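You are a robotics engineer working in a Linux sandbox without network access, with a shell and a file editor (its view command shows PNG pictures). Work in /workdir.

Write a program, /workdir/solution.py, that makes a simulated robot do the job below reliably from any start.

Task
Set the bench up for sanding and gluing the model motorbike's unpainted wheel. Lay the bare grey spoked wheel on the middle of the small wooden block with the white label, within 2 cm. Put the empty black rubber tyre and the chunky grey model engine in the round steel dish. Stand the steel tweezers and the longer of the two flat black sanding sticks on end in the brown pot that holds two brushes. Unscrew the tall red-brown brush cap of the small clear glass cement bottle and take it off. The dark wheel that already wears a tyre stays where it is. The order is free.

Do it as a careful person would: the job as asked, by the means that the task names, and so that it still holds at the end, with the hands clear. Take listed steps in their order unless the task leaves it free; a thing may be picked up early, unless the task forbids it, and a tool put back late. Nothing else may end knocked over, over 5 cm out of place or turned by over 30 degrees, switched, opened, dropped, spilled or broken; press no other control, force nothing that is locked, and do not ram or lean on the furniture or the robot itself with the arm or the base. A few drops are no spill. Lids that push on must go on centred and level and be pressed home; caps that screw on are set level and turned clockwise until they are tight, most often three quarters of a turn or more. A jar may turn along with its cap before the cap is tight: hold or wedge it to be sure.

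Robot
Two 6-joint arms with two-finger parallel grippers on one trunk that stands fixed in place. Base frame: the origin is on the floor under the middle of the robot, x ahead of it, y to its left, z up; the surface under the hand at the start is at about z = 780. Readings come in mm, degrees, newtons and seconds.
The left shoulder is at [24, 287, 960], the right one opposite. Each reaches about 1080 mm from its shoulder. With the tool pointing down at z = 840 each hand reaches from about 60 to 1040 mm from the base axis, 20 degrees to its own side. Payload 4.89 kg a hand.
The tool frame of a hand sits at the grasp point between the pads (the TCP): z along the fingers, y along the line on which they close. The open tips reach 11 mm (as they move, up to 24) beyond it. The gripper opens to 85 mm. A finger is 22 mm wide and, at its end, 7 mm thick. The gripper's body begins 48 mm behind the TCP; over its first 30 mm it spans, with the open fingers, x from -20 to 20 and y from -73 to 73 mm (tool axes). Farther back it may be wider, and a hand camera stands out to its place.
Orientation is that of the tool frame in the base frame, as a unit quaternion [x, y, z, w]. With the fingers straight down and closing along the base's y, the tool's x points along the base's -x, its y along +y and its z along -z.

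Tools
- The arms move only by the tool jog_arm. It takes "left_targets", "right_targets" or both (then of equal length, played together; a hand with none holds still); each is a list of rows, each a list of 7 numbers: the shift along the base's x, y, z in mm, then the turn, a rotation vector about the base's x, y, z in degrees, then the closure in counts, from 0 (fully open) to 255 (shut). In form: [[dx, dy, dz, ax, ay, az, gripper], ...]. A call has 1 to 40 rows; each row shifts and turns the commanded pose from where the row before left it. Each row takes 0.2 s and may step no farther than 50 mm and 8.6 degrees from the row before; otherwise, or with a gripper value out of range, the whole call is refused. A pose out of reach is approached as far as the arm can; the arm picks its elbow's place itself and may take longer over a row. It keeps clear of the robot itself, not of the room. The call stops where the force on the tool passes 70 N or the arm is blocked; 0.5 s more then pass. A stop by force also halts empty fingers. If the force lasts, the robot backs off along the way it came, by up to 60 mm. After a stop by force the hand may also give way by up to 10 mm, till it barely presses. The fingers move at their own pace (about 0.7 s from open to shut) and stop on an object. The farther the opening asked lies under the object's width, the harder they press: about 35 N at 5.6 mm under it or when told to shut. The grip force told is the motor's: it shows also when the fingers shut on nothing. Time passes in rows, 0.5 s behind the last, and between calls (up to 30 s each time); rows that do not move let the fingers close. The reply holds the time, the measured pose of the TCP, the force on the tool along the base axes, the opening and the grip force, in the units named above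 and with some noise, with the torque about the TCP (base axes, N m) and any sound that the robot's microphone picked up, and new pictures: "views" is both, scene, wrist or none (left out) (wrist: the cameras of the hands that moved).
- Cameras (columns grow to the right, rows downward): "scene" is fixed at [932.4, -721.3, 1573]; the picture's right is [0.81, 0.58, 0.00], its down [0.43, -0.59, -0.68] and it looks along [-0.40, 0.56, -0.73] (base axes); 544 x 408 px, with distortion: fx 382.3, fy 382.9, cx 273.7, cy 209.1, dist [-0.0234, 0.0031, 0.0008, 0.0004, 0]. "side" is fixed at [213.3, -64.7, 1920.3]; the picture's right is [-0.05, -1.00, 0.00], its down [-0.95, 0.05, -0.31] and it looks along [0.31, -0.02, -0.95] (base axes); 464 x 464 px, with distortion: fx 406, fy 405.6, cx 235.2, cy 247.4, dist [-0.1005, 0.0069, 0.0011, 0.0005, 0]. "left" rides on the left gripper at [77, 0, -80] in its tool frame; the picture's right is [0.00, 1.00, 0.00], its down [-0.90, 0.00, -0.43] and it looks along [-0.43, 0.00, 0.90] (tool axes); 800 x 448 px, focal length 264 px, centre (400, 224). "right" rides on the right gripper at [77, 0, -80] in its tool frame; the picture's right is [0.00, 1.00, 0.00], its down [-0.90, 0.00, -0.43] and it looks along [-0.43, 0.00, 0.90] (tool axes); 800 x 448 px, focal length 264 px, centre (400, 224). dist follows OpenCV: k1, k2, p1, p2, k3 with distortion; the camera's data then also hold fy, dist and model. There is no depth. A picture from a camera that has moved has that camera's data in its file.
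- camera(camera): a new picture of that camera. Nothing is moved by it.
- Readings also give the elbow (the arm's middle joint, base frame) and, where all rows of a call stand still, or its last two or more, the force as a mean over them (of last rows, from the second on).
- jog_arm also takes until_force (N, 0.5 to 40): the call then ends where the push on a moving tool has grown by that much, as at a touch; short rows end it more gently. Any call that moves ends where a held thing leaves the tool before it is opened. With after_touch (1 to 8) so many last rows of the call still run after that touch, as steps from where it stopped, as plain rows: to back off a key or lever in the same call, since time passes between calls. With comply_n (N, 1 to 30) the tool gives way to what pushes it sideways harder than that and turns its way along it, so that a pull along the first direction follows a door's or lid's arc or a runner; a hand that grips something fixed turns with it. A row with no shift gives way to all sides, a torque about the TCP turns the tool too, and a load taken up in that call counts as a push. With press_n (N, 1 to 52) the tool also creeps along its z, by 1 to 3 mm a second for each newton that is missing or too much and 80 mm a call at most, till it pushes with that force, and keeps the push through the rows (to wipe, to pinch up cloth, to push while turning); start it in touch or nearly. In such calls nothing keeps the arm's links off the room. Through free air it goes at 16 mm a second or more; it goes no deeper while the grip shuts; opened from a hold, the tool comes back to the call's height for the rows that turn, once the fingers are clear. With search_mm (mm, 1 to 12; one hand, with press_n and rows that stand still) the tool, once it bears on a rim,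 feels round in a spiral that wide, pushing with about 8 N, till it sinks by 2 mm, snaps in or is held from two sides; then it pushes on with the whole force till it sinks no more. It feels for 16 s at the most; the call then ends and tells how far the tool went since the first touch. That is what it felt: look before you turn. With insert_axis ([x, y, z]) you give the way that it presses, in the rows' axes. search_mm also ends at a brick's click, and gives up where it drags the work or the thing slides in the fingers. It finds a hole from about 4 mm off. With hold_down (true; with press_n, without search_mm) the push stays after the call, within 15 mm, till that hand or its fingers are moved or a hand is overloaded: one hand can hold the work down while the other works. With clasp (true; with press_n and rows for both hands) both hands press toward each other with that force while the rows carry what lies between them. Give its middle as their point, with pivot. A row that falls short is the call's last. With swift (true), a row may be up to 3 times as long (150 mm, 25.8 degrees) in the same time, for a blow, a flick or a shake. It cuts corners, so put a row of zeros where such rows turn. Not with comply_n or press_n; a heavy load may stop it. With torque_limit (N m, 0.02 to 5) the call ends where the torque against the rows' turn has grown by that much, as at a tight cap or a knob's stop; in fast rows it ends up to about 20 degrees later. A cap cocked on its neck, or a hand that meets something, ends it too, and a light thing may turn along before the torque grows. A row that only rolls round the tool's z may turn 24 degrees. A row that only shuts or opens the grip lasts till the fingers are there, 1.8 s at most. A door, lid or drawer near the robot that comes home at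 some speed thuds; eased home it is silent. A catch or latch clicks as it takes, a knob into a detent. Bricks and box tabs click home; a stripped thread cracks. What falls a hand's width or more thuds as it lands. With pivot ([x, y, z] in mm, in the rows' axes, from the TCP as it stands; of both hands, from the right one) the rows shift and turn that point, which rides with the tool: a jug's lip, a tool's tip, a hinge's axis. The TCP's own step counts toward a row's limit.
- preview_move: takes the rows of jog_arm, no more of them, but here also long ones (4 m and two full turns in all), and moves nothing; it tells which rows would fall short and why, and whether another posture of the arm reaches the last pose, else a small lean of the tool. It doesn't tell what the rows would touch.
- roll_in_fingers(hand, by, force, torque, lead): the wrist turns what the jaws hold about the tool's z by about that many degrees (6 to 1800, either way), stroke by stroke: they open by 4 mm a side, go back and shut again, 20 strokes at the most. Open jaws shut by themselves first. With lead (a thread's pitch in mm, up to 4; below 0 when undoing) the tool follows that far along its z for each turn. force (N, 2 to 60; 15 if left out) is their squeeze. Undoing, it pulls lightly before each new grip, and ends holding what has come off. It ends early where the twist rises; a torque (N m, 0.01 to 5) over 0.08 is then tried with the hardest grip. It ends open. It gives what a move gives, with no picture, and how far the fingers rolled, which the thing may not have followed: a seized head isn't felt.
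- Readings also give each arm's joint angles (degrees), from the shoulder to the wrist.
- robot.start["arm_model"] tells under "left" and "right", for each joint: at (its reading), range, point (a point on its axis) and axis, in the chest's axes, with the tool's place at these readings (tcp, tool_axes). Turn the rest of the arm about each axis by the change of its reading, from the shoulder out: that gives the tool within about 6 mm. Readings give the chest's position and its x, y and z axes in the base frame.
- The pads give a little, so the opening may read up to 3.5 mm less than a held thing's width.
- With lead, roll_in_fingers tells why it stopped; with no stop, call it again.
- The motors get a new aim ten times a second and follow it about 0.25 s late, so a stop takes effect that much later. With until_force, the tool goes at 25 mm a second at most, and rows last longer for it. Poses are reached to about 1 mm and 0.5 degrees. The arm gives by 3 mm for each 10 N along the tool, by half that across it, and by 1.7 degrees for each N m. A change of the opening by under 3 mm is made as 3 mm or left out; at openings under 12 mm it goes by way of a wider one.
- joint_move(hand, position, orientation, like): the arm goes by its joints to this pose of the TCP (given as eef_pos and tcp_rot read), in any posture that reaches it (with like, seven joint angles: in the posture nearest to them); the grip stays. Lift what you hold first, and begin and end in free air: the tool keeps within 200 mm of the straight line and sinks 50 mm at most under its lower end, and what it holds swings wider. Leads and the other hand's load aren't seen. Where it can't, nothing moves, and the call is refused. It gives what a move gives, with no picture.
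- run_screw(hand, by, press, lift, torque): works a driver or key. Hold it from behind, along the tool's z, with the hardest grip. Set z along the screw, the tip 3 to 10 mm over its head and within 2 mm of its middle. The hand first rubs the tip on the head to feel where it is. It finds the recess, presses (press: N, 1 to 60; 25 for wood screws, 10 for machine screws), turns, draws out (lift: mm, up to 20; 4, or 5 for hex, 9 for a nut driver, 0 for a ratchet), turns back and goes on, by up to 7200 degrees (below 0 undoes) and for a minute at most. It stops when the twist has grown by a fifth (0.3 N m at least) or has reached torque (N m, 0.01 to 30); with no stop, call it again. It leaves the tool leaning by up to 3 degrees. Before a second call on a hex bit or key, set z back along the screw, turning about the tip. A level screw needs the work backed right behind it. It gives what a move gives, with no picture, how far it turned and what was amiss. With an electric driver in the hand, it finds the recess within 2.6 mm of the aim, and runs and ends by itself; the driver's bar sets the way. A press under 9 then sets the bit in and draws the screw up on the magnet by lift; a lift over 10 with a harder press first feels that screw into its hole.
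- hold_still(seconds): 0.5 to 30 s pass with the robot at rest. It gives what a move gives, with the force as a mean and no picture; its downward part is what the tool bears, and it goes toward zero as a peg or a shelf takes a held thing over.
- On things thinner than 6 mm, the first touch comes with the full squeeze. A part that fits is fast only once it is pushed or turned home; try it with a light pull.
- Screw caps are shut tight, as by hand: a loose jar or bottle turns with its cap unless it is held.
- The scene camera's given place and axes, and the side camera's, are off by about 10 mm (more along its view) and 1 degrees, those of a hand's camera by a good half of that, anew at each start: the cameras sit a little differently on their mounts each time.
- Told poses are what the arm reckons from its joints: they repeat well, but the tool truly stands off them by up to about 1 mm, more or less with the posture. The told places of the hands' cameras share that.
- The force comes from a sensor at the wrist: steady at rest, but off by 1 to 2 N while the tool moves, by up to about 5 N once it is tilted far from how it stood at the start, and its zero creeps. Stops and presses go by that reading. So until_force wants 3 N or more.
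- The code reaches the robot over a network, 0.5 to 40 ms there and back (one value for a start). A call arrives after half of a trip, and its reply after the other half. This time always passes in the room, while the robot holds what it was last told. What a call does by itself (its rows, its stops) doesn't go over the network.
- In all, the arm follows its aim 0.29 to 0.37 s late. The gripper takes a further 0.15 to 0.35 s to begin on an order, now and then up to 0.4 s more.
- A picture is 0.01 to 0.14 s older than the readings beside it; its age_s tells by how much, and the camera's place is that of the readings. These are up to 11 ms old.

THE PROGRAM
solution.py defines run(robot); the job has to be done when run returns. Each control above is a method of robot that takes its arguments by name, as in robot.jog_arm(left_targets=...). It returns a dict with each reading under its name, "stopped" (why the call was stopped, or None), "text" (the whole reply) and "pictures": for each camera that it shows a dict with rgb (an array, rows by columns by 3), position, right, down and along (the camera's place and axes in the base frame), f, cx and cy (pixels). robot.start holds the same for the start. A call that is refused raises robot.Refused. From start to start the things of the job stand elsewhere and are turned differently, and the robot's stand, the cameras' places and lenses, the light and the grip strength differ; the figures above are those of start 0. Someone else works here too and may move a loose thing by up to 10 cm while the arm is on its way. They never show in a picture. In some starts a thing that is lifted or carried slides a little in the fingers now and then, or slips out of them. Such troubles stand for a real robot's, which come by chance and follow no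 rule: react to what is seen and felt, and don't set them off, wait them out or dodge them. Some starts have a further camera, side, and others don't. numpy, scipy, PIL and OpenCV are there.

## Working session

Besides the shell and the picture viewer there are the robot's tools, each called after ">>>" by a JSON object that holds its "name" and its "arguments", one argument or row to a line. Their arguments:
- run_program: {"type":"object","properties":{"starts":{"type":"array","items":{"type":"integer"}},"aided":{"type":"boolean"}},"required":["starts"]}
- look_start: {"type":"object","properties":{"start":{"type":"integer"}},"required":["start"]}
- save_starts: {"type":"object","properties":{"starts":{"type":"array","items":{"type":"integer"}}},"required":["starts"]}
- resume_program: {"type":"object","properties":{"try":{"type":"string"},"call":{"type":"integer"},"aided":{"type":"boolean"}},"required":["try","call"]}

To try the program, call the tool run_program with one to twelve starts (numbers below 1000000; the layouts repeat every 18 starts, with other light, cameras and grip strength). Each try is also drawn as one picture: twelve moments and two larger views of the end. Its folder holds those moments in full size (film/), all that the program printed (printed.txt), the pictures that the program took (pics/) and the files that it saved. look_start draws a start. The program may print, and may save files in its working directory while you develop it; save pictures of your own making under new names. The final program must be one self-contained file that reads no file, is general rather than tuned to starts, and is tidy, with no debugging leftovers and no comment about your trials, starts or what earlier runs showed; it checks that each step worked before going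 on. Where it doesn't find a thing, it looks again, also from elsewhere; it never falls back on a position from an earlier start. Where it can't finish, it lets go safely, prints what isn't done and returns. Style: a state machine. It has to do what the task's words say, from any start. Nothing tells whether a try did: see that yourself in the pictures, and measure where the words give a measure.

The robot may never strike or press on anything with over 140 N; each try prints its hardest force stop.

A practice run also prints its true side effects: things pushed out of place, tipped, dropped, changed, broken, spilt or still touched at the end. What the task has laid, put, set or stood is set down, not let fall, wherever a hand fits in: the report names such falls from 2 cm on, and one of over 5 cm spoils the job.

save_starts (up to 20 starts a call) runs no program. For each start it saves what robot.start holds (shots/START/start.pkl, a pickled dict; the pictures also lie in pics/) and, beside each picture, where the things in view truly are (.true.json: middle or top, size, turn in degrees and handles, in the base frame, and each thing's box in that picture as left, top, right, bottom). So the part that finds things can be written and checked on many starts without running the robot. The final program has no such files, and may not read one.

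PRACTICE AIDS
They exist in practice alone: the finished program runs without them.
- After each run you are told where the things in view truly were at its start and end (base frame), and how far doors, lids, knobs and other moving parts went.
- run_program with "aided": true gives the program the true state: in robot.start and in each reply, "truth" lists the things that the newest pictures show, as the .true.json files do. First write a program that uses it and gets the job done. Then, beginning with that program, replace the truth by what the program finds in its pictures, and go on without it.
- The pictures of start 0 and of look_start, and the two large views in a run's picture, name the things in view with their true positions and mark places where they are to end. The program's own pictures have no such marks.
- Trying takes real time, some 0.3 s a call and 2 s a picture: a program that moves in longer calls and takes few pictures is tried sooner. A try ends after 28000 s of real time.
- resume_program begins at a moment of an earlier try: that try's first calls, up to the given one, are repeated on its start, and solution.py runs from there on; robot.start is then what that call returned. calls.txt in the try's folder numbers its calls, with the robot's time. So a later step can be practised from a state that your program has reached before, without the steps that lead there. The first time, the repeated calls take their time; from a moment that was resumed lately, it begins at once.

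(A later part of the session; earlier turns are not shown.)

View /workdir/view/a.png

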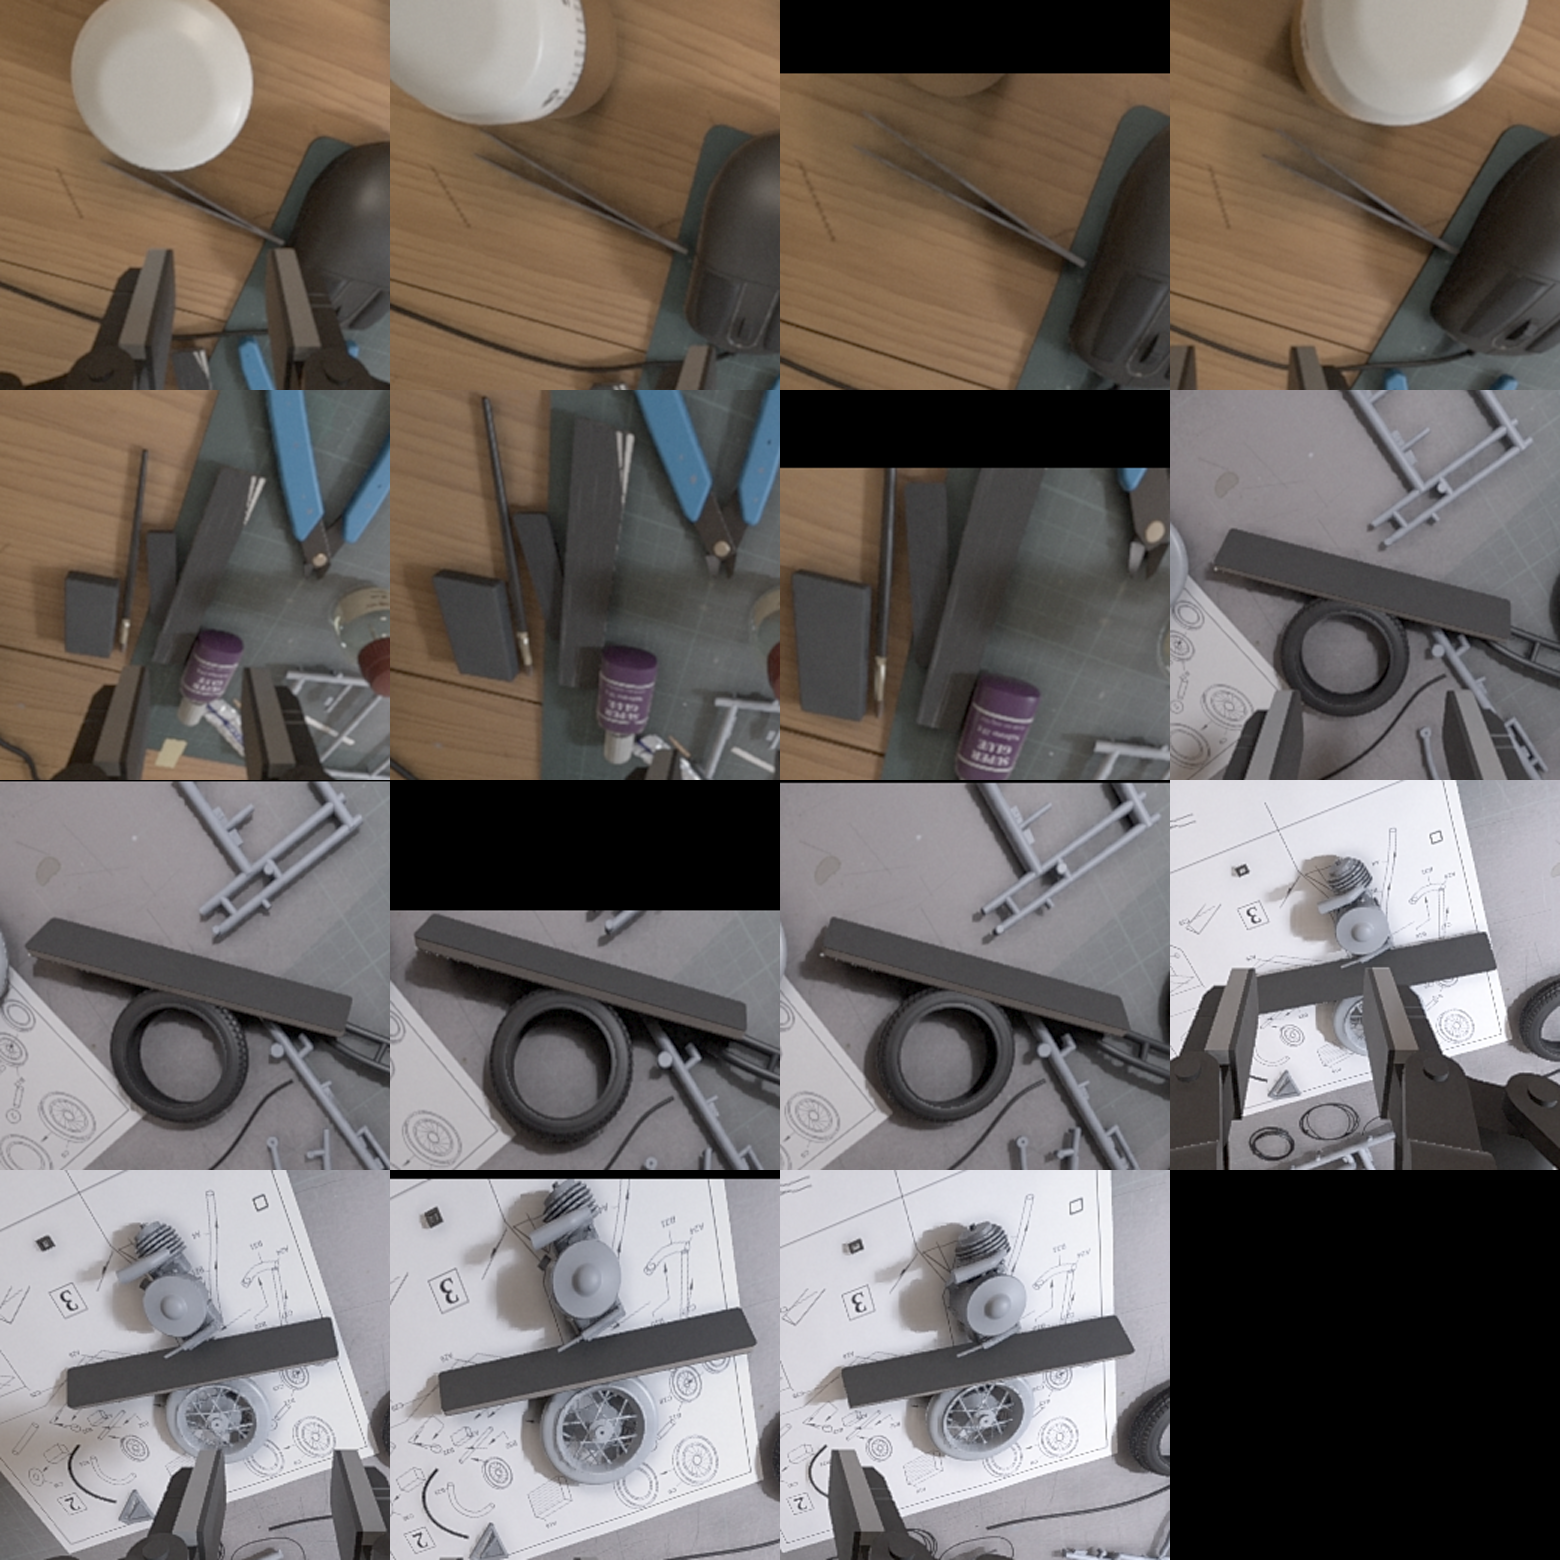

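```bash
cd /workdir && ls && wc -l src/*.py && cat src/00_head.py src/10_arm.py src/20_view.py
```

```text
__pycache__
build.sh
dev
old
pics
runs
shots
solution.py
src
start0
tools
view
   20 src/00_head.py
  143 src/10_arm.py
  212 src/20_view.py
  301 src/25_find.py
  206 src/30_rig.py
  231 src/40_bench.py
  267 src/50_cargo.py
   58 src/55_cap.py
  391 src/60_job.py
 1829 total
"""Sets a model maker's bench up for sanding and gluing a wheel.

Lengths are in mm, angles in degrees, places in the robot's base frame.
A hand pose is (x, y, z, yaw, tilt), with the jaws always closing level. At yaw 0 and tilt 0 the
fingers point down and the camera is on the robot's side; a positive tilt leans the fingertips
away from the camera's side, towards the direction of yaw.
"""
import itertools
from contextlib import suppress
from dataclasses import dataclass, replace
from functools import cached_property

import cv2
import numpy as np
from scipy import fft, ndimage
from scipy.optimize import least_squares
from scipy.spatial.transform import Rotation

BENCH = 780.0           # the wooden top
MAT = BENCH + 3.0       # the cutting mat and the sheet on it


# ---------------------------------------------------------------------------- geometry and arms

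CAMERA_IN_TOOL = np.array([77.0, 0.0, -80.0])
FULL_OPEN = 85.0
NO_LOAD = np.zeros((0, 4))


def heading(angle):
    """Level unit vectors in the given directions."""
    a = np.radians(angle)
    return np.stack([np.cos(a), np.sin(a), np.zeros_like(a)], -1)


def bearing(vector):
    return float(np.degrees(np.arctan2(vector[1], vector[0])))


def wrap(angle, period=360.0):
    return (angle + period / 2) % period - period / 2


def tool_axes(poses):
    """Rotation matrices (columns: the tool's x, y, z) of hand poses."""
    poses = np.asarray(poses, float)
    ahead, tilt = heading(poses[..., 3]), np.radians(poses[..., 4])[..., None]
    up = np.array([0.0, 0.0, 1.0])
    return np.stack([-ahead * np.cos(tilt) - up * np.sin(tilt), heading(poses[..., 3] + 90),
                     ahead * np.sin(tilt) - up * np.cos(tilt)], -1)


def pose_with(point, in_tool, yaw, tilt):
    """The hand pose that brings a point given in the tool frame to a place in the room."""
    axes = tool_axes([0, 0, 0, yaw, tilt])
    return np.array([*(np.asarray(point, float) - axes @ np.asarray(in_tool, float)), yaw, tilt])


def raised(pose, by):
    return np.asarray(pose, float) + [0, 0, by, 0, 0]


def drawn_back(pose, by):
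    """A pose moved back along its fingers."""
    return pose - np.r_[by * tool_axes(pose)[:, 2], 0, 0]


def between(start, goal, step=45.0, turn=8.0):
    """Poses from start (left out) to goal, one for each row of a move."""
    change = np.asarray(goal, float) - start
    count = int(np.ceil(max(np.linalg.norm(change[:3]) / step, np.hypot(*change[3:]) / turn, 1)))
    return start + change * (np.arange(1, count + 1) / count)[:, None]


def tip_reach(opening):
    """How far the fingertips stand beyond the TCP; the linkage swings them out as they shut."""
    return 57.0 * np.sqrt(1 - (opening / 114.0 - 0.087) ** 2) - 32.5


def hand_balls(opening):
    """The hand as balls (x, y, z, radius) in the tool frame; the first four are the fingers."""
    half, tip = opening / 2, tip_reach(opening)
    pairs = [(half + 6, tip - 11, 13), (half + 6, tip - 28, 13), (half + 13, tip - 52, 22), (52, -72, 23), (15, -72, 27)]
    balls = [(0, side * y, z, r) for y, z, r in pairs for side in (-1, 1)]
    return np.array(balls + [(0, 0, -130, 42), (0, 0, -185, 42), (0, 0, -242, 58), (-41, 0, -97, 23), (82, 0, -98, 21)], float)


class Arm:
    """One arm: its closed-form kinematics, and the pose and opening it was last told."""

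    def __init__(self, name, start):
        self.name = name
        self.inward = 1.0 if name == "right" else -1.0
        model = start["arm_model"][name]
        point = np.array(model["point"]) + start["chest position"]
        hinge = np.array(model["axis"][1])
        self.limits = np.array(model["range"])
        self.base = point[0]
        self.upper = np.linalg.norm(np.cross(point[3] - point[1], hinge))
        self.fore = np.linalg.norm(np.cross(point[4] - point[3], hinge))
        self.offset = abs((point[5] - point[0]) @ hinge)
        self.link = np.linalg.norm(np.cross(point[6] - point[5], model["axis"][6]))
        self.hand = abs((np.array(model["tcp"]) + start["chest position"] - point[5]) @ model["axis"][6])
        self.rest = np.array([330.0, -690.0 * self.inward, 1060.0, -20.0 * self.inward, 0.0])
        self.opening = FULL_OPEN
        self.load = NO_LOAD     # what the hand holds, as balls in the tool frame
        self.adopt(start)

    def measured(self, reply):
        """The pose that the readings tell, with the yaw unwrapped as the wrist's joint has it."""
        axes = Rotation.from_quat(reply[self.name + "_tcp_rot"]).as_matrix()
        joints = reply[self.name + "_joint angles"]
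        near = self.inward * (joints[0] - joints[6])
        yaw = near + wrap(bearing(axes[:, 1]) - 90 - near)
        tilt = np.degrees(np.arctan2(axes[:, 2] @ heading(yaw), -axes[2, 2]))
        return np.array([*reply[self.name + "_eef_pos"], yaw, tilt])

    def adopt(self, reply):
        """Takes the measured pose for the commanded one, as after a stop."""
        self.pose = self.measured(reply)
        self.axes = Rotation.from_quat(reply[self.name + "_tcp_rot"]).as_matrix()

    def posture(self, poses, opening=None):
        """For each pose: degrees to the nearest joint limit (negative out of reach) and the arm's balls."""
        poses = np.atleast_2d(poses)
        axes = tool_axes(poses)
        tool_x, tool_z = axes[:, :, 0], axes[:, :, 2]
        wrist = poses[:, :3] - self.hand * tool_z
        out = wrist[:, :2] - self.base[:2]
        radius = np.maximum(np.linalg.norm(out, axis=1), self.offset + 1e-6)
        pan = np.degrees(np.arctan2(out[:, 1], out[:, 0]) - self.inward * np.arcsin(self.offset / radius))
        ahead, across = heading(pan), heading(pan + 90)
        link = np.cross(tool_z, across)
        link /= np.linalg.norm(link, axis=1, keepdims=True)
        inward = self.inward * across
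        fore_end = wrist - self.link * link - self.offset * inward
        far, high = np.sum((fore_end - self.base) * ahead, 1), fore_end[:, 2] - self.base[2]
        cosine = (far ** 2 + high ** 2 - self.upper ** 2 - self.fore ** 2) / (2 * self.upper * self.fore)
        elbow = np.arccos(np.clip(cosine, -1, 1))
        shoulder = np.arctan2(far, high) - np.arctan2(self.fore * np.sin(elbow), self.upper + self.fore * np.cos(elbow))
        pitch = np.arctan2(-link[:, 2], np.sum(link * ahead, 1))
        roll = np.degrees(np.arctan2(np.sum(np.cross(link, tool_x) * tool_z, 1), -np.sum(link * tool_x, 1)))
        roll = poses[:, 3] - pan + wrap(roll - poses[:, 3] + pan)
        joints = np.column_stack([self.inward * pan, *np.degrees([shoulder, elbow, shoulder + elbow - pitch]), roll])
        limits = self.limits[[0, 1, 3, 4, 6]] + [[0, 0], [0, 0], [8, 0], [0, 0], [0, 0]]
        slack = np.minimum(joints - limits[:, 0], limits[:, 1] - joints).min(1)
        bend = np.degrees(np.arccos(np.abs(np.sum(tool_z * across, 1))))
        slack = np.min([slack, (radius - self.offset - 50) / 2, bend - 15], 0)

        elbow_at = self.base + self.upper * (ahead * np.sin(shoulder)[:, None] + [0, 0, 1] * np.cos(shoulder)[:, None])
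        links = [(wrist - self.link * link, 48), (wrist - self.link * link / 2, 45), (fore_end + 65 * inward, 45),
                 (fore_end - 8 * inward, 50), (elbow_at, 65), (elbow_at + 138 * inward, 70)]
        links += [(elbow_at + (fore_end - elbow_at) * k, 47) for k in np.linspace(0.17, 0.85, 5)]
        links += [(self.base + (elbow_at - self.base) * k + 138 * inward, 60) for k in np.linspace(0.15, 0.8, 5)]
        local = np.vstack([hand_balls(self.opening if opening is None else opening), self.load])
        hand = poses[:, None, :3] + np.einsum("nij,kj->nki", axes, local[:, :3])
        centres = np.concatenate([hand, np.stack([c for c, _ in links], 1)], 1)
        return slack, centres, np.r_[local[:, 3], [r for _, r in links]]

    def yaws(self, yaw, near):
        """The unwrapped values of a yaw that the wrist may reach at a place."""
        out = bearing(np.asarray(near)[:2] - self.base[:2])
        return [y for y in out + wrap(yaw - out) + np.array([-360, 0, 360]) if abs(y - out) < 230]


# ---------------------------------------------------------------------------- pictures

WIDEST_SLANT = 1.28     # tangent of the widest angle from the vertical at which a view is used


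@dataclass
class Grid:
    """A level raster over the bench: rows run along x, columns along y."""
    x: float
    y: float
    rows: int
    cols: int
    cell: float = 1.0

    @classmethod
    def around(cls, centre, half, cell=1.0):
        count = int(2 * half / cell) + 1
        return cls(centre[0] - half, centre[1] - half, count, count, cell)

    def crop(self, centre, half):
        """The part of the grid near a place, and the cells that it takes up."""
        ends = (np.asarray(centre)[:2] + [[-half], [half]] - [self.x, self.y]) / self.cell
        (top, left), (bottom, right) = np.clip(ends, 0, [self.rows, self.cols]).astype(int).tolist()
        return Grid(*self.place(top, left), bottom - top, right - left, self.cell), np.s_[top:bottom, left:right]

    def holds(self, place):
        return 0 <= place[0] - self.x < self.rows * self.cell and 0 <= place[1] - self.y < self.cols * self.cell

    def place(self, row, col):
        return np.stack([self.x + np.asarray(row) * self.cell, self.y + np.asarray(col) * self.cell], -1)

    def points(self):
        return self.place(*np.mgrid[:self.rows, :self.cols])

    def sample(self, image, points):
        """Values of a raster at places on the bench."""
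        points = np.asarray(points, float)
        index = [(points[..., 0] - self.x) / self.cell, (points[..., 1] - self.y) / self.cell]
        if image.ndim == 3:
            return np.stack([self.sample(image[..., k], points) for k in range(image.shape[2])], -1)
        return ndimage.map_coordinates(image, np.reshape(index, (2, -1)), order=1, mode="nearest").reshape(points.shape[:-1])


def finger_hulls(opening):
    """Corner points, in the tool frame, of the convex parts of the hand that its camera sees."""
    half, tip = opening / 2, tip_reach(opening)
    pad = [(11, half, tip), (11, half + 8, tip), (11, half + 13, tip - 12), (11, half, tip - 38), (11, half + 13, tip - 38)]
    link = [(15, half - 3, tip - 38), (15, half + 14, tip - 38), (15, half + 32, tip - 45), (20, 66, -75),
            (20, 60, -92), (20, 4, -75), (20, half - 8, tip - 48)]
    palm = [(20, 0, -47), (20, 20, -47), (20, 40, -70), (20, 0, -90)]
    return [np.array([(a * x, side * y, z) for x, y, z in part for a in (-1, 1)]) for part in (pad, link, palm) for side in (-1, 1)]


def tones(rgb):
    """Lightness and two hues on a log scale, in units of the faintest step per mm that counts as an edge."""
    red, green, blue = cv2.split(np.log(cv2.GaussianBlur(np.float32(rgb), (0, 0), 0.6) + 15))
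    hues = [cv2.GaussianBlur(hue, (0, 0), 1.0) for hue in (red - green, 0.7 * (green - blue))]
    return cv2.merge([(red + green + blue) / 3, *hues]) / 0.04


def ink(rgb):
    """How each tone stands out from the commonest one around it."""
    usual = cv2.medianBlur(np.ascontiguousarray(rgb[2::4, 2::4], np.uint8), 21)
    return tones(rgb) - cv2.resize(tones(usual), rgb.shape[1::-1])


def grain(tone):
    """The fine pattern of lightness and hue, evened out in strength."""
    band = (tone - cv2.GaussianBlur(tone, (0, 0), 4))[..., :2]
    return band / np.sqrt(cv2.GaussianBlur(np.sum(band * band, 2), (0, 0), 4) + 1)[..., None]


def edge_field(tone):
    """Clearness and direction of the edges in a picture, as the two components of the doubled angle."""
    dx, dy = (cv2.Sobel(tone, -1, *order, scale=1 / 8) for order in ((1, 0), (0, 1)))
    xx, yy, xy = (cv2.GaussianBlur(cv2.transform(p, np.ones((1, 3))), (0, 0), 0.8) for p in (dx * dx, dy * dy, dx * dy))
    return cv2.merge([xx - yy, 2 * xy]) / (0.6 * (xx + yy + cv2.GaussianBlur(xx + yy, (0, 0), 3)) + 1)[..., None]


def pick(image, pixels):
    """Values of an image at a two-dimensional array of pixel places."""
    return cv2.remap(image, pixels.astype(np.float32), None, cv2.INTER_LINEAR)


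class View:
    """A hand camera's picture, with the camera's pose and the pixels that the robot itself does not hide."""

    def __init__(self, picture, hand, hulls, balls, mount=None):
        self.hand, self.hulls, self.balls = hand, hulls, balls
        self.rgb = np.asarray(picture["rgb"], np.uint8)
        self.focal = picture["f"]
        self.centre = np.array([picture["cx"], picture["cy"]]) - 0.5
        self.told_eye = np.array(picture["position"], float)
        self.told_axes = Rotation.from_matrix(np.array([picture[k] for k in ("right", "down", "along")]).T).as_matrix()
        self.remount(np.zeros(6) if mount is None else mount)
        self.mask_robot(margin=45 if mount is None else 13)
        self.tone = tones(self.rgb)
        self.edges = edge_field(self.tone)

    def remount(self, mount):
        """Corrects the told pose by how the camera really sits: a rotation vector and a shift in its own axes."""
        self.axes = self.told_axes @ Rotation.from_rotvec(mount[:3], degrees=True).as_matrix()
        self.eye = self.told_eye + self.told_axes @ mount[3:]

    def mask_robot(self, margin):
        height, width = self.rgb.shape[:2]
        rays = self.rays(np.stack(np.meshgrid(np.arange(2, width, 4), np.arange(2, height, 4)), -1))
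        offset = self.balls[:, :3] - self.eye
        tangent = np.sqrt(np.maximum(np.sum(offset ** 2, 1) - self.balls[:, 3] ** 2, 1))
        hidden = cv2.resize((rays @ offset.T > tangent).any(-1).astype(np.uint8), (width, height), interpolation=cv2.INTER_NEAREST)
        for hull in self.hulls:
            corners = np.clip(self.project(hull), -5000, 5000).astype(np.int32)
            cv2.fillConvexPoly(hidden, cv2.convexHull(corners), 1)
        self.free = 1 - cv2.dilate(hidden, np.ones((margin, margin), np.uint8)).astype(np.float32)
        self.free[[0, 1, -2, -1]] = self.free[:, [0, 1, -2, -1]] = 0

    def project(self, points):
        local = (np.asarray(points, float) - self.eye) @ self.axes
        return local[..., :2] / np.maximum(local[..., 2:], 1.0) * self.focal + self.centre

    def rays(self, pixels):
        flat = (np.asarray(pixels, float) - self.centre) / self.focal
        rays = np.concatenate([flat, np.ones_like(flat[..., :1])], -1) @ self.axes.T
        return rays / np.linalg.norm(rays, axis=-1, keepdims=True)

    def facing(self, points):
        """1 for points straight under the camera, falling to 0 where the slant is too great to judge them."""
        offset = np.asarray(points, float) - self.eye
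        return np.maximum(1 - (offset[..., 0] ** 2 + offset[..., 1] ** 2) / (WIDEST_SLANT * offset[..., 2]) ** 2, 0)

    def flatten(self, image, grid, z):
        """An image of this view as seen from straight above, true to scale for things at height z."""
        lens = np.array([[self.focal, 0, self.centre[0]], [0, self.focal, self.centre[1]], [0, 0, 1]])
        plane = np.array([[0, grid.cell, grid.x - self.eye[0]], [grid.cell, 0, grid.y - self.eye[1]], [0, 0, z - self.eye[2]]])
        return cv2.warpPerspective(image, lens @ self.axes.T @ plane, (grid.cols, grid.rows),
                                   flags=cv2.INTER_LINEAR | cv2.WARP_INVERSE_MAP)

    def weight(self, grid, z):
        """How well this view sees each cell at height z: 1 from straight above, 0 if hidden or too slanted."""
        xs = grid.x + grid.cell * np.arange(grid.rows, dtype=np.float32)[:, None] - np.float32(self.eye[0])
        ys = grid.y + grid.cell * np.arange(grid.cols, dtype=np.float32)[None] - np.float32(self.eye[1])
        slant = (xs ** 2 + ys ** 2) / np.float32(((self.eye[2] - z) * WIDEST_SLANT) ** 2)
        return np.maximum(1 - slant, 0) * (self.flatten(self.free, grid, z) > 0.99)


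def shared_spots(views):
    """Spots of the bench that two views share, as rows: the two views, the ray of each in its own axes, the height."""
    sift = cv2.SIFT_create(3000, contrastThreshold=0.015)
    spots = []
    for view in views:
        grid = Grid.around(view.eye[:2] + 100 * view.axes[:2, 2], 400)
        colour = view.flatten(np.float32(view.rgb), grid, MAT)
        seen = cv2.erode((view.weight(grid, MAT) > 0).astype(np.uint8), np.ones((9, 9), np.uint8))
        keys, codes = sift.detectAndCompute(colour.mean(2).astype(np.uint8), seen)
        places = np.array([[*grid.place(k.pt[1], k.pt[0]), MAT] for k in keys]).reshape(-1, 3)
        red, _, blue = grid.sample(cv2.blur(colour, (9, 9)), places).T
        spots.append((places, view.rays(view.project(places)) @ view.axes, codes, np.where(red > 1.5 * blue, BENCH, MAT)))
    rows = []
    for (i, a), (j, b) in itertools.combinations(enumerate(spots), 2):
        if min(len(a[0]), len(b[0])) < 10:
            continue
        near = (np.linalg.norm(a[0][:, None, :2] - b[0][None, :, :2], axis=2) < 40).astype(np.uint8)
        matches = [m[0] for m in cv2.BFMatcher().knnMatch(a[2], b[2], 2, mask=near)
                   if len(m) == 2 and m[0].distance < 0.6 * m[1].distance]
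        if len(matches) > 8:
            rows += [[i, j, *a[1][m.queryIdx], *b[1][m.trainIdx], a[3][m.queryIdx]] for m in matches]
    return np.array(rows).reshape(-1, 9)


def adjust(views, mount, doubt):
    """Corrects the views' poses so that their rays to shared spots meet on the bench.

    All share one mount, within doubt of the given one; each may be off a little on its own as well.
    Returns the mount, or None if the views do not agree."""
    rows = shared_spots(views)
    if len(rows) < 40:
        return None
    first, second, level = rows[:, 0].astype(int), rows[:, 1].astype(int), rows[:, 8]
    told_axes, told_eyes = np.array([v.told_axes for v in views]), np.array([v.told_eye for v in views])

    def mounts(unknown):
        return mount + unknown[:6] * np.repeat(doubt, 3) + unknown[6:].reshape(-1, 6) * np.repeat([0.06, 0.5], 3)

    def misses(unknown):
        """Pixels by which the second view misses each spot: across and along the line of its unknown height."""
        each = mounts(unknown)
        axes = told_axes @ Rotation.from_rotvec(each[:, :3], degrees=True).as_matrix()
        eyes = told_eyes + np.einsum("nij,nj->ni", told_axes, each[:, 3:])
        ray = np.einsum("nij,nj->ni", axes[first], rows[:, 2:5])
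        pixels = []
        for z in (level, level + 1):
            spot = eyes[first] + ray * ((z - eyes[first, 2]) / ray[:, 2])[:, None]
            local = np.einsum("nji,nj->ni", axes[second], spot - eyes[second])
            pixels.append((local[:, :2] / local[:, 2:] - rows[:, 5:7] / rows[:, 7:8]) * views[0].focal)
        miss, drift = pixels[0], pixels[1] - pixels[0]
        rate = np.linalg.norm(drift, axis=1) + 1e-9
        return (miss[:, 0] * drift[:, 1] - miss[:, 1] * drift[:, 0]) / rate, np.sum(miss * drift, 1) / rate / (1 + 3 * rate)

    def costs(unknown, tolerance):
        miss = np.concatenate(misses(unknown)) / tolerance
        return np.concatenate([np.sign(miss) * np.sqrt(np.log1p(miss ** 2)), unknown])

    unknown = np.zeros(6 + 6 * len(views))
    for tolerance in (3.0, 0.5):
        unknown = least_squares(costs, unknown, args=(tolerance,), max_nfev=12).x
    if np.sum(np.hypot(*misses(unknown)) < 1) < max(60, len(rows) / 5):
        return None
    for view, each in zip(views, mounts(unknown)):
        view.remount(each)
    return mount + unknown[:6] * np.repeat(doubt, 3)
```

```bash
cd /workdir && cat src/25_find.py
```

```text
# ---------------------------------------------------------------------------- finding things

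LIGHTER, REDDER, YELLOWER = (0.2, 0, 0), (0, 0.15, -0.2), (0, -0.15, 0.4)      # weights on the three tones


@dataclass
class Mark:
    """A part of a thing's looks, as pairs of points in its own frame, with z from its foot.

    Without a cue it is an edge, and each second point lies just along it from the first.
    With a cue, each first point shows more of that tone than the second."""
    first: np.ndarray
    second: np.ndarray
    cue: tuple = None


def ring(radius, z, parts=4):
    """A level circle in parts, running anticlockwise."""
    angles = np.linspace(0, 360, parts * max(int(radius / 2.5), 4), endpoint=False)
    return [Mark(radius * heading(a) + [0, 0, z], radius * heading(a) + heading(a + 90) + [0, 0, z]) for a in np.split(angles, parts)]


def edge(start, end, parts=1):
    """A straight edge in parts."""
    along = np.subtract(end, start)
    length = np.linalg.norm(along)
    count = parts * int(np.ceil(length / 3 / parts))
    points = start + along * ((np.arange(count) + 0.5) / count)[:, None]
    return [Mark(p, p + along / length) for p in np.split(points, parts)]


def frame(x, y, z, parts=(1, 1)):
    """The four edges of a level rectangle between two values of x and two of y, running anticlockwise."""
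    corners = [(x[0], y[0], z), (x[1], y[0], z), (x[1], y[1], z), (x[0], y[1], z)]
    return [mark for k in range(4) for mark in edge(corners[k], corners[(k + 1) % 4], parts[k % 2])]


def step(cue, edges, more, less):
    """Differences of tone across edges, between two places given as (to the right of the edge, above it)."""
    def beside(mark, right, up):
        return mark.first + right * np.cross(mark.second - mark.first, [0, 0, 1]) + [0, 0, up]
    return [Mark(beside(mark, *more), beside(mark, *less), cue) for mark in edges]


def in_room(poses, points):
    """Points of a thing's own frame in the room, for each of its poses (x, y, z, turn)."""
    poses = np.asarray(poses, float)[..., None, :]
    ahead = heading(poses[..., 3])
    x, y, z = np.asarray(points, float).T
    return poses[..., :3] + np.stack([x * ahead[..., 0] - y * ahead[..., 1], x * ahead[..., 1] + y * ahead[..., 0], z + ahead[..., 2]], -1)


class Shape:
    """What a kind of thing looks like from above, and the room it takes.

    body: upright cylinders (x, y, radius, height) that hold it;
    outline: the marks that are searched for; turns: the turns in which they are tried;
    detail: further marks, which tell how a round outline is turned;
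    blank: marks that the thing must not show; least: the score from which it counts as seen."""

    def __init__(self, name, body, outline, turns=(0,), detail=(), blank=(), least=0.45):
        self.name, self.outline, self.blank, self.turns, self.least = name, outline, blank, turns, least
        self.body = np.array(body, float)
        self.height = self.body[0, 3]
        self.turnable = len(turns) > 1 or bool(detail)
        marks = [*outline, *detail, *blank]
        sizes = np.array([len(mark.first) for mark in marks])
        self.wanted = len(outline) + len(detail)
        self.first, self.second = np.vstack([m.first for m in marks]), np.vstack([m.second for m in marks])
        self.cues = np.repeat([m.cue or (0, 0, 0) for m in marks], sizes, 0)
        self.means = np.repeat(np.eye(len(marks)) / sizes, sizes, 0)


def flanks(*corners):
    """The two long edges of a bar, in parts between its corners on the left."""
    left = np.array(corners, float)
    right = left * [1, -1, 1]
    return [mark for k in range(len(left) - 1) for mark in edge(right[k], right[k + 1]) + edge(left[k + 1], left[k])]


def sides(length, widths, z, cuts):
    """The flanks of a level bar whose half width changes evenly, in parts between cuts along it."""
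    return flanks(*[(x, np.interp(x, [-length / 2, length / 2], widths), z) for x in cuts])


def leaning_tyre(angle):
    """The tyre with one side on the ground and the other propped up."""
    def tip(points):
        return Rotation.from_rotvec([0, -angle, 0], degrees=True).apply(points - [0, 0, 6.5]) + [0, 0, 6 + 26 * np.sin(np.radians(angle))]
    return Shape("tyre", TYRE.body, [Mark(tip(mark.first), tip(mark.second)) for mark in TYRE.outline if not mark.cue],
                 turns=range(0, 360, 20), least=0.33)


WHEEL = Shape("wheel", [(0, 0, 28, 15)],
              ring(27.8, 8) + ring(20, 12) + step(LIGHTER, ring(20, 12), (4, 0), (-4, -4)),
              blank=step(YELLOWER, ring(3, 13, 1), (0, 0), (21, 0)) + step(LIGHTER, ring(3, 13, 1), (0, 0), (21, 0)), least=0.46)
TYRE = Shape("tyre", [(0, 0, 31, 13)],
             ring(31.1, 7) + ring(21.2, 12) + step(LIGHTER, ring(25, 11), (-18, -11), (0, 0))
             + step(LIGHTER, ring(27, 10, 2), (8, -5), (0, 0)), blank=ring(4.5, 13, 1), least=0.5)
ENGINE = Shape("engine", [(2, -2, 19, 26), (-19, 3, 15, 24)], ring(13, 21.5) + ring(5, 21.5, 1),
               detail=edge((-15, 11, 20), (-18, -10, 20)) + edge((-20, 11, 20), (-23, -10, 20)) + edge((15.5, 8, 16), (15.5, -20, 16))
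               + step(LIGHTER, edge((-13.5, 8, 21), (-15, -2, 21)), (-5, 0), (0, 0))
               + step(LIGHTER, edge((-13.5, 8, 21), (-15, -2, 21)), (4.5, 0), (0, 0))
               + step(LIGHTER, edge((14.5, 4, 19), (14.5, -8, 19)), (5, 2), (0, 0))
               + step(LIGHTER, edge((-24, 11, 17), (-24, 1, 17)), (-16, 4), (0, 0)))
TWEEZERS = Shape("tweezers", [(x, 0, 8, 8) for x in range(-48, 49, 12)],
                 sides(104, (0.6, 6.3), 5.5, (-52, -42, -10, 20, 42, 51))
                 + step(LIGHTER, sides(104, (0.6, 6.3), 5, (-52, -42, 0, 42)), (14, -4), (0, 0)), turns=range(0, 360, 3),
                 blank=sides(104, (0.6, 6.8), 5, (55, 66)) + edge((-66, 0, 6), (-55, 0, 6)) + edge((30, 0, 5), (55, 0, 5))
                 + step(LIGHTER, edge((-64, 0, 4), (-55, 0, 4)), (10, 0), (0, 0)) + step(LIGHTER, edge((-55, 0, 4), (-64, 0, 4)), (10, 0), (0, 0)),
                 least=0.5)
FLAT_TWEEZERS = Shape("tweezers", TWEEZERS.body,
                      flanks((-51, 3.2, 2), (-40, 3.5, 3), (-15, 4.1, 5.5), (10, 4.6, 8), (25, 3.9, 9.4), (38, 2.3, 10.6), (48, 0.9, 11.6))
                      + edge((-52, 2, 2), (-52, -2, 2)) + edge((4, 2, 7.4), (4, -2, 7.4)) + edge((14, 2, 8.4), (14, -2, 8.4)),
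                      turns=range(0, 360, 3),
                      blank=flanks((-66, 3, 2), (-56, 3, 2)) + flanks((46, 4.6, 11), (62, 4.6, 11)) + edge((-45, 0, 2.5), (-12, 0, 5.8)), least=0.4)
STICK = Shape("sanding stick", [(x, 0, 12, 4) for x in range(-56, 57, 14)],
              sides(134, (10.8, 10.8), 4.5, (-66, -54, -18, 18, 54, 66))
              + edge((67, -9, 4), (67, 9, 4)) + edge((-67, 9, 4), (-67, -9, 4))
              + step(LIGHTER, edge((50, -9.5, 4), (66, -8, 4), 2), (0, 0), (-9, 0)) + step(LIGHTER, edge((62, -6, 4), (62, -10, 4)), (0, 0), (35, 0))
              + step(LIGHTER, sides(134, (10.8, 10.8), 4, (-60, 45)), (7, -2), (-5, 0)), turns=range(0, 360, 3),
              blank=sides(134, (10.8, 10.8), 4, (70, 82)) + sides(134, (10.8, 10.8), 4, (-82, -70)) + edge((-50, 0, 4), (50, 0, 4)),
              least=0.37)
BOTTLE = Shape("cement bottle", [(0, 0, 21, 59)], ring(12, 57) + step(REDDER, ring(12, 57), (-5, 0), (7, 0)))
BLOCK = Shape("wooden block", [(x, y, 33, 17) for x in (-24, 24) for y in (-44, 0, 44)],
              frame((-49.5, 49.5), (-69.5, 69.5), 15) + frame((-35, 35), (-65, -37), 15), turns=range(0, 360, 3), least=0.5)
DISH = Shape("steel dish", [(0, 0, 56, 42)], ring(54.5, 41.5, 8), least=0.4)
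POT = Shape("brush pot", [(0, 0, 41, 86), (35, 0, 22, 108), (56, 0, 20, 129)], ring(36.5, 84) + ring(39.5, 84),
            detail=edge((8, 11, 55), (56, 11, 115)) + edge((8, -11, 55), (56, -11, 115)), least=0.29)
SHAPES = (WHEEL, TYRE, ENGINE, TWEEZERS, STICK, BOTTLE, BLOCK, DISH, POT)
FALLEN = {TWEEZERS: [FLAT_TWEEZERS]}        # how things look once they have been knocked over


@dataclass
class Spot:
    """Where a thing is: the middle of its foot, its turn, and how well the pictures bear that out."""
    at: np.ndarray
    turn: float
    score: float = 0.0
    look: Shape = None          # the shape that was matched
    close: bool = False         # whether it has just been looked at closely

    @property
    def pose(self):
        return np.array([*self.at, self.turn])

    def point(self, x, y, z):
        return in_room(self.pose, [[x, y, z]])[0]

    def distance(self, place):
        return float(np.linalg.norm(self.at[:2] - place[:2]))


def edge_along(view, first, second):
    """How plainly a view shows edges that run from some of its pixels to others (-1 to 1)."""
    du, dv = np.moveaxis(second - first, -1, 0)
    edges = pick(view.edges, first)
    return (edges[..., 0] * (dv * dv - du * du) - edges[..., 1] * 2 * du * dv) / (du * du + dv * dv + 1e-9)


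def showing(views, shape, poses):
    """For each pose of a shape and each of its marks: how plainly the views show it (-1 to 1), and how much they see of it."""
    poses = np.atleast_2d(poses)
    points, partners = in_room(poses, shape.first), in_room(poses, shape.second)
    total = seen = 0
    for view in views:
        first, second = view.project(points), view.project(partners)
        across = np.tanh(np.sum((pick(view.tone, first) - pick(view.tone, second)) * shape.cues, -1))
        weight = pick(view.free, first) * pick(view.free, second) * view.facing(poses[:, :3])[:, None]
        total, seen = total + np.where(shape.cues.any(1), across, edge_along(view, first, second)) * weight, seen + weight
    return (total @ shape.means) / (seen @ shape.means + 0.1), seen @ shape.means


def match(views, shape, poses):
    """How well the views bear out each pose of a shape; a mark that is missing weighs more than one that is plain."""
    wanted, unwanted = np.hsplit(showing(views, shape, poses)[0], [shape.wanted])
    return wanted.mean(1) - 0.5 * wanted.std(1) - 0.3 * np.sum(np.maximum(unwanted, 0) ** 2, 1)


def fit(views, shape, spot, heights, sizes=(2.0, 1.0, 0.4)):
    """The best match near a spot, with its foot between two heights."""
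    views = [v for v in views if v.facing(spot.at) > 0]
    if not views:
        return Spot(spot.at, spot.turn, 0.0, shape)
    pose = spot.pose
    for size in sizes:
        if shape.turnable and len(shape.turns) == 1 and size > 0.5:
            tries = pose + np.arange(0, 360, 6)[:, None] * [0, 0, 0, 1]
            pose = tries[np.argmax(match(views, shape, tries))]
        ways = [[*heading(pose[3]), 0], [*heading(pose[3] + 90), 0], [0, 0, 1.5, 0], [0, 0, 0, shape.turnable * 0.8]]
        moves = size * np.vstack([np.zeros(4), *[k * np.array(ways) for k in (-1, 1, -2.5, 2.5)]])
        for _ in range(6):
            tries = pose + moves
            tries[:, 2] = np.clip(tries[:, 2], *heights)
            best = np.argmax(match(views, shape, tries))
            pose = tries[best]
            if best == 0:
                break
    return Spot(pose[:3], wrap(pose[3]), float(match(views, shape, pose)[0]), shape)


def shuffle(views, shape, spot):
    """The best of many poses around a spot, and end for end: an oblong thing also matches on the wrong edges."""
    if len(shape.turns) == 1:
        return spot
    tries = np.array([[*spot.point(x, y, 0), spot.turn + turn + flip] for x, y, turn, flip
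                      in itertools.product((-5, 0, 5), np.arange(-4.5, 5, 1.5), np.arange(-6, 7, 1.5), (0, 180))])
    pose = tries[np.argmax(match([view for view in views if view.facing(spot.at) > 0] or views, shape, tries))]
    return Spot(pose[:3], pose[3])


def best_first(spots):
    return sorted(spots, key=lambda spot: -spot.score)


def layer_of(z):
    return 4 * round(z / 4)


class Scan:
    """Views laid over one another on a grid, height by height."""

    def __init__(self, views, grid):
        self.views, self.grid, self.layers = views, grid, {}

    @cached_property
    def inks(self):
        return {view: ink(view.rgb) for view in self.views}

    def covers(self, z):
        """For each view that sees some of the grid at a height: the view, that part, its cells and their weights."""
        for view in self.views:
            part, cells = self.grid.crop(view.eye, WIDEST_SLANT * (view.eye[2] - z))
            if part.rows > 8 and part.cols > 8:
                yield view, part, cells, cv2.erode(view.weight(part, z), np.ones((3, 3), np.uint8))[..., None]

    def heights(self):
        """For each cell the height at which the views' grain agrees best; NaN where fewer than three see it."""
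        levels, costs = np.arange(BENCH - 2, BENCH + 49, 2.5), []
        grains, fewest = {view: grain(view.tone) for view in self.views}, np.inf
        for z in levels:
            sums = np.zeros((self.grid.rows, self.grid.cols, 4), np.float32)
            for view, part, cells, weight in self.covers(z):
                flat = view.flatten(grains[view], part, z)
                sums[cells] += np.dstack([np.ones_like(weight), flat[..., 0] ** 2 + flat[..., 1] ** 2, flat]) * (weight > 0)
            count, power, first, second = cv2.split(sums)
            agreement = (first ** 2 + second ** 2 - power) / np.maximum(count * (count - 1), 1)
            cost = np.where(count > 2, 0.7 * power / np.maximum(count, 1) - agreement, 0)
            costs.append(cv2.GaussianBlur(cost, (0, 0), 3.2 / self.grid.cell) + 0.05 * (z > MAT + 3))
            fewest = np.minimum(fewest, count) if z < BENCH + 35 else fewest
        return np.where(fewest > 2, ndimage.median_filter(levels[np.argmin(costs, 0)], 5), np.nan)

    def layer(self, z):
        """What the views agree on at a height: the two components of the edges, and how each tone stands out."""
        if z not in self.layers:
            total = np.zeros((self.grid.rows, self.grid.cols, 5), np.float32)
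            weights = np.full_like(total[..., :1], 0.15)
            for view, part, cells, weight in self.covers(z):
                total[cells] += np.dstack([edge_field(view.flatten(view.tone, part, z)), view.flatten(self.inks[view], part, z)]) * weight
                weights[cells] += weight
            mean = total / weights
            mean[..., :2] -= 0.7 * cv2.GaussianBlur(mean[..., :2], (0, 0), 6 / self.grid.cell)
            self.layers[z] = mean
        return self.layers[z]

    def litter(self):
        """The cells in which something stands out from the surface by its colour, however flat it is."""
        return np.linalg.norm(cv2.GaussianBlur(self.layer(layer_of(MAT + 1))[..., 2:], (0, 0), 1.2 / self.grid.cell), axis=-1) > 6.5

    def search(self, shape, foot, count):
        """The places where the outline of a shape fits best, found by correlation."""
        size = (self.grid.rows, self.grid.cols)
        best, turns = np.full((2, *size), -1.0, np.float32)
        marks = [(mark, 1.0) for mark in shape.outline] + [(mark, -0.7) for mark in shape.blank]
        spectra = {}
        for turn in shape.turns:
            kernels = {}
            for mark, sign in marks:
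                first, second = (in_room([0, 0, 0, turn], p)[:, :2] for p in (mark.first, mark.second))
                dv, du = (second - first).T
                terms = [(mark.cue, first, 0.5), (mark.cue, second, -0.5)] if mark.cue else [(0, first, dv * dv - du * du), (1, first, -2 * du * dv)]
                for kind, points, weights in terms:
                    kernel = kernels.setdefault((layer_of(foot + mark.first[0, 2]), kind), np.zeros(size, np.float32))
                    np.add.at(kernel, tuple(-np.round(points / self.grid.cell).astype(int).T), sign * weights / len(points))
            for z, kind in kernels.keys() - spectra.keys():
                layer = self.layer(z)
                spectra[z, kind] = fft.rfft2(layer[..., kind] if kind in (0, 1) else np.tanh(layer[..., 2:] @ np.float32(kind)))
            score = fft.irfft2(sum(spectra[key] * fft.rfft2(kernel) for key, kernel in kernels.items()), size)
            turns[score > best] = turn
            best = np.maximum(best, score)
        rows, cols = np.nonzero(best == ndimage.maximum_filter(best, int(20 / self.grid.cell)))
        order = np.argsort(-best[rows, cols])[:count]
        return [Spot(np.array([*self.grid.place(r, c), foot]), float(turns[r, c])) for r, c in zip(rows[order], cols[order])]

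    def find(self, shape, foot, leeway, count):
        """The likeliest spots of a thing whose foot is near a height, the best first."""
        views, heights = self.views, (foot - leeway, foot + leeway)
        rough = best_first(fit(views, shape, spot, heights, (2.0,)) for spot in self.search(shape, foot, 5 * count))
        return best_first(fit(views, shape, shuffle(views, shape, spot), heights) for spot in rough[:count])
```

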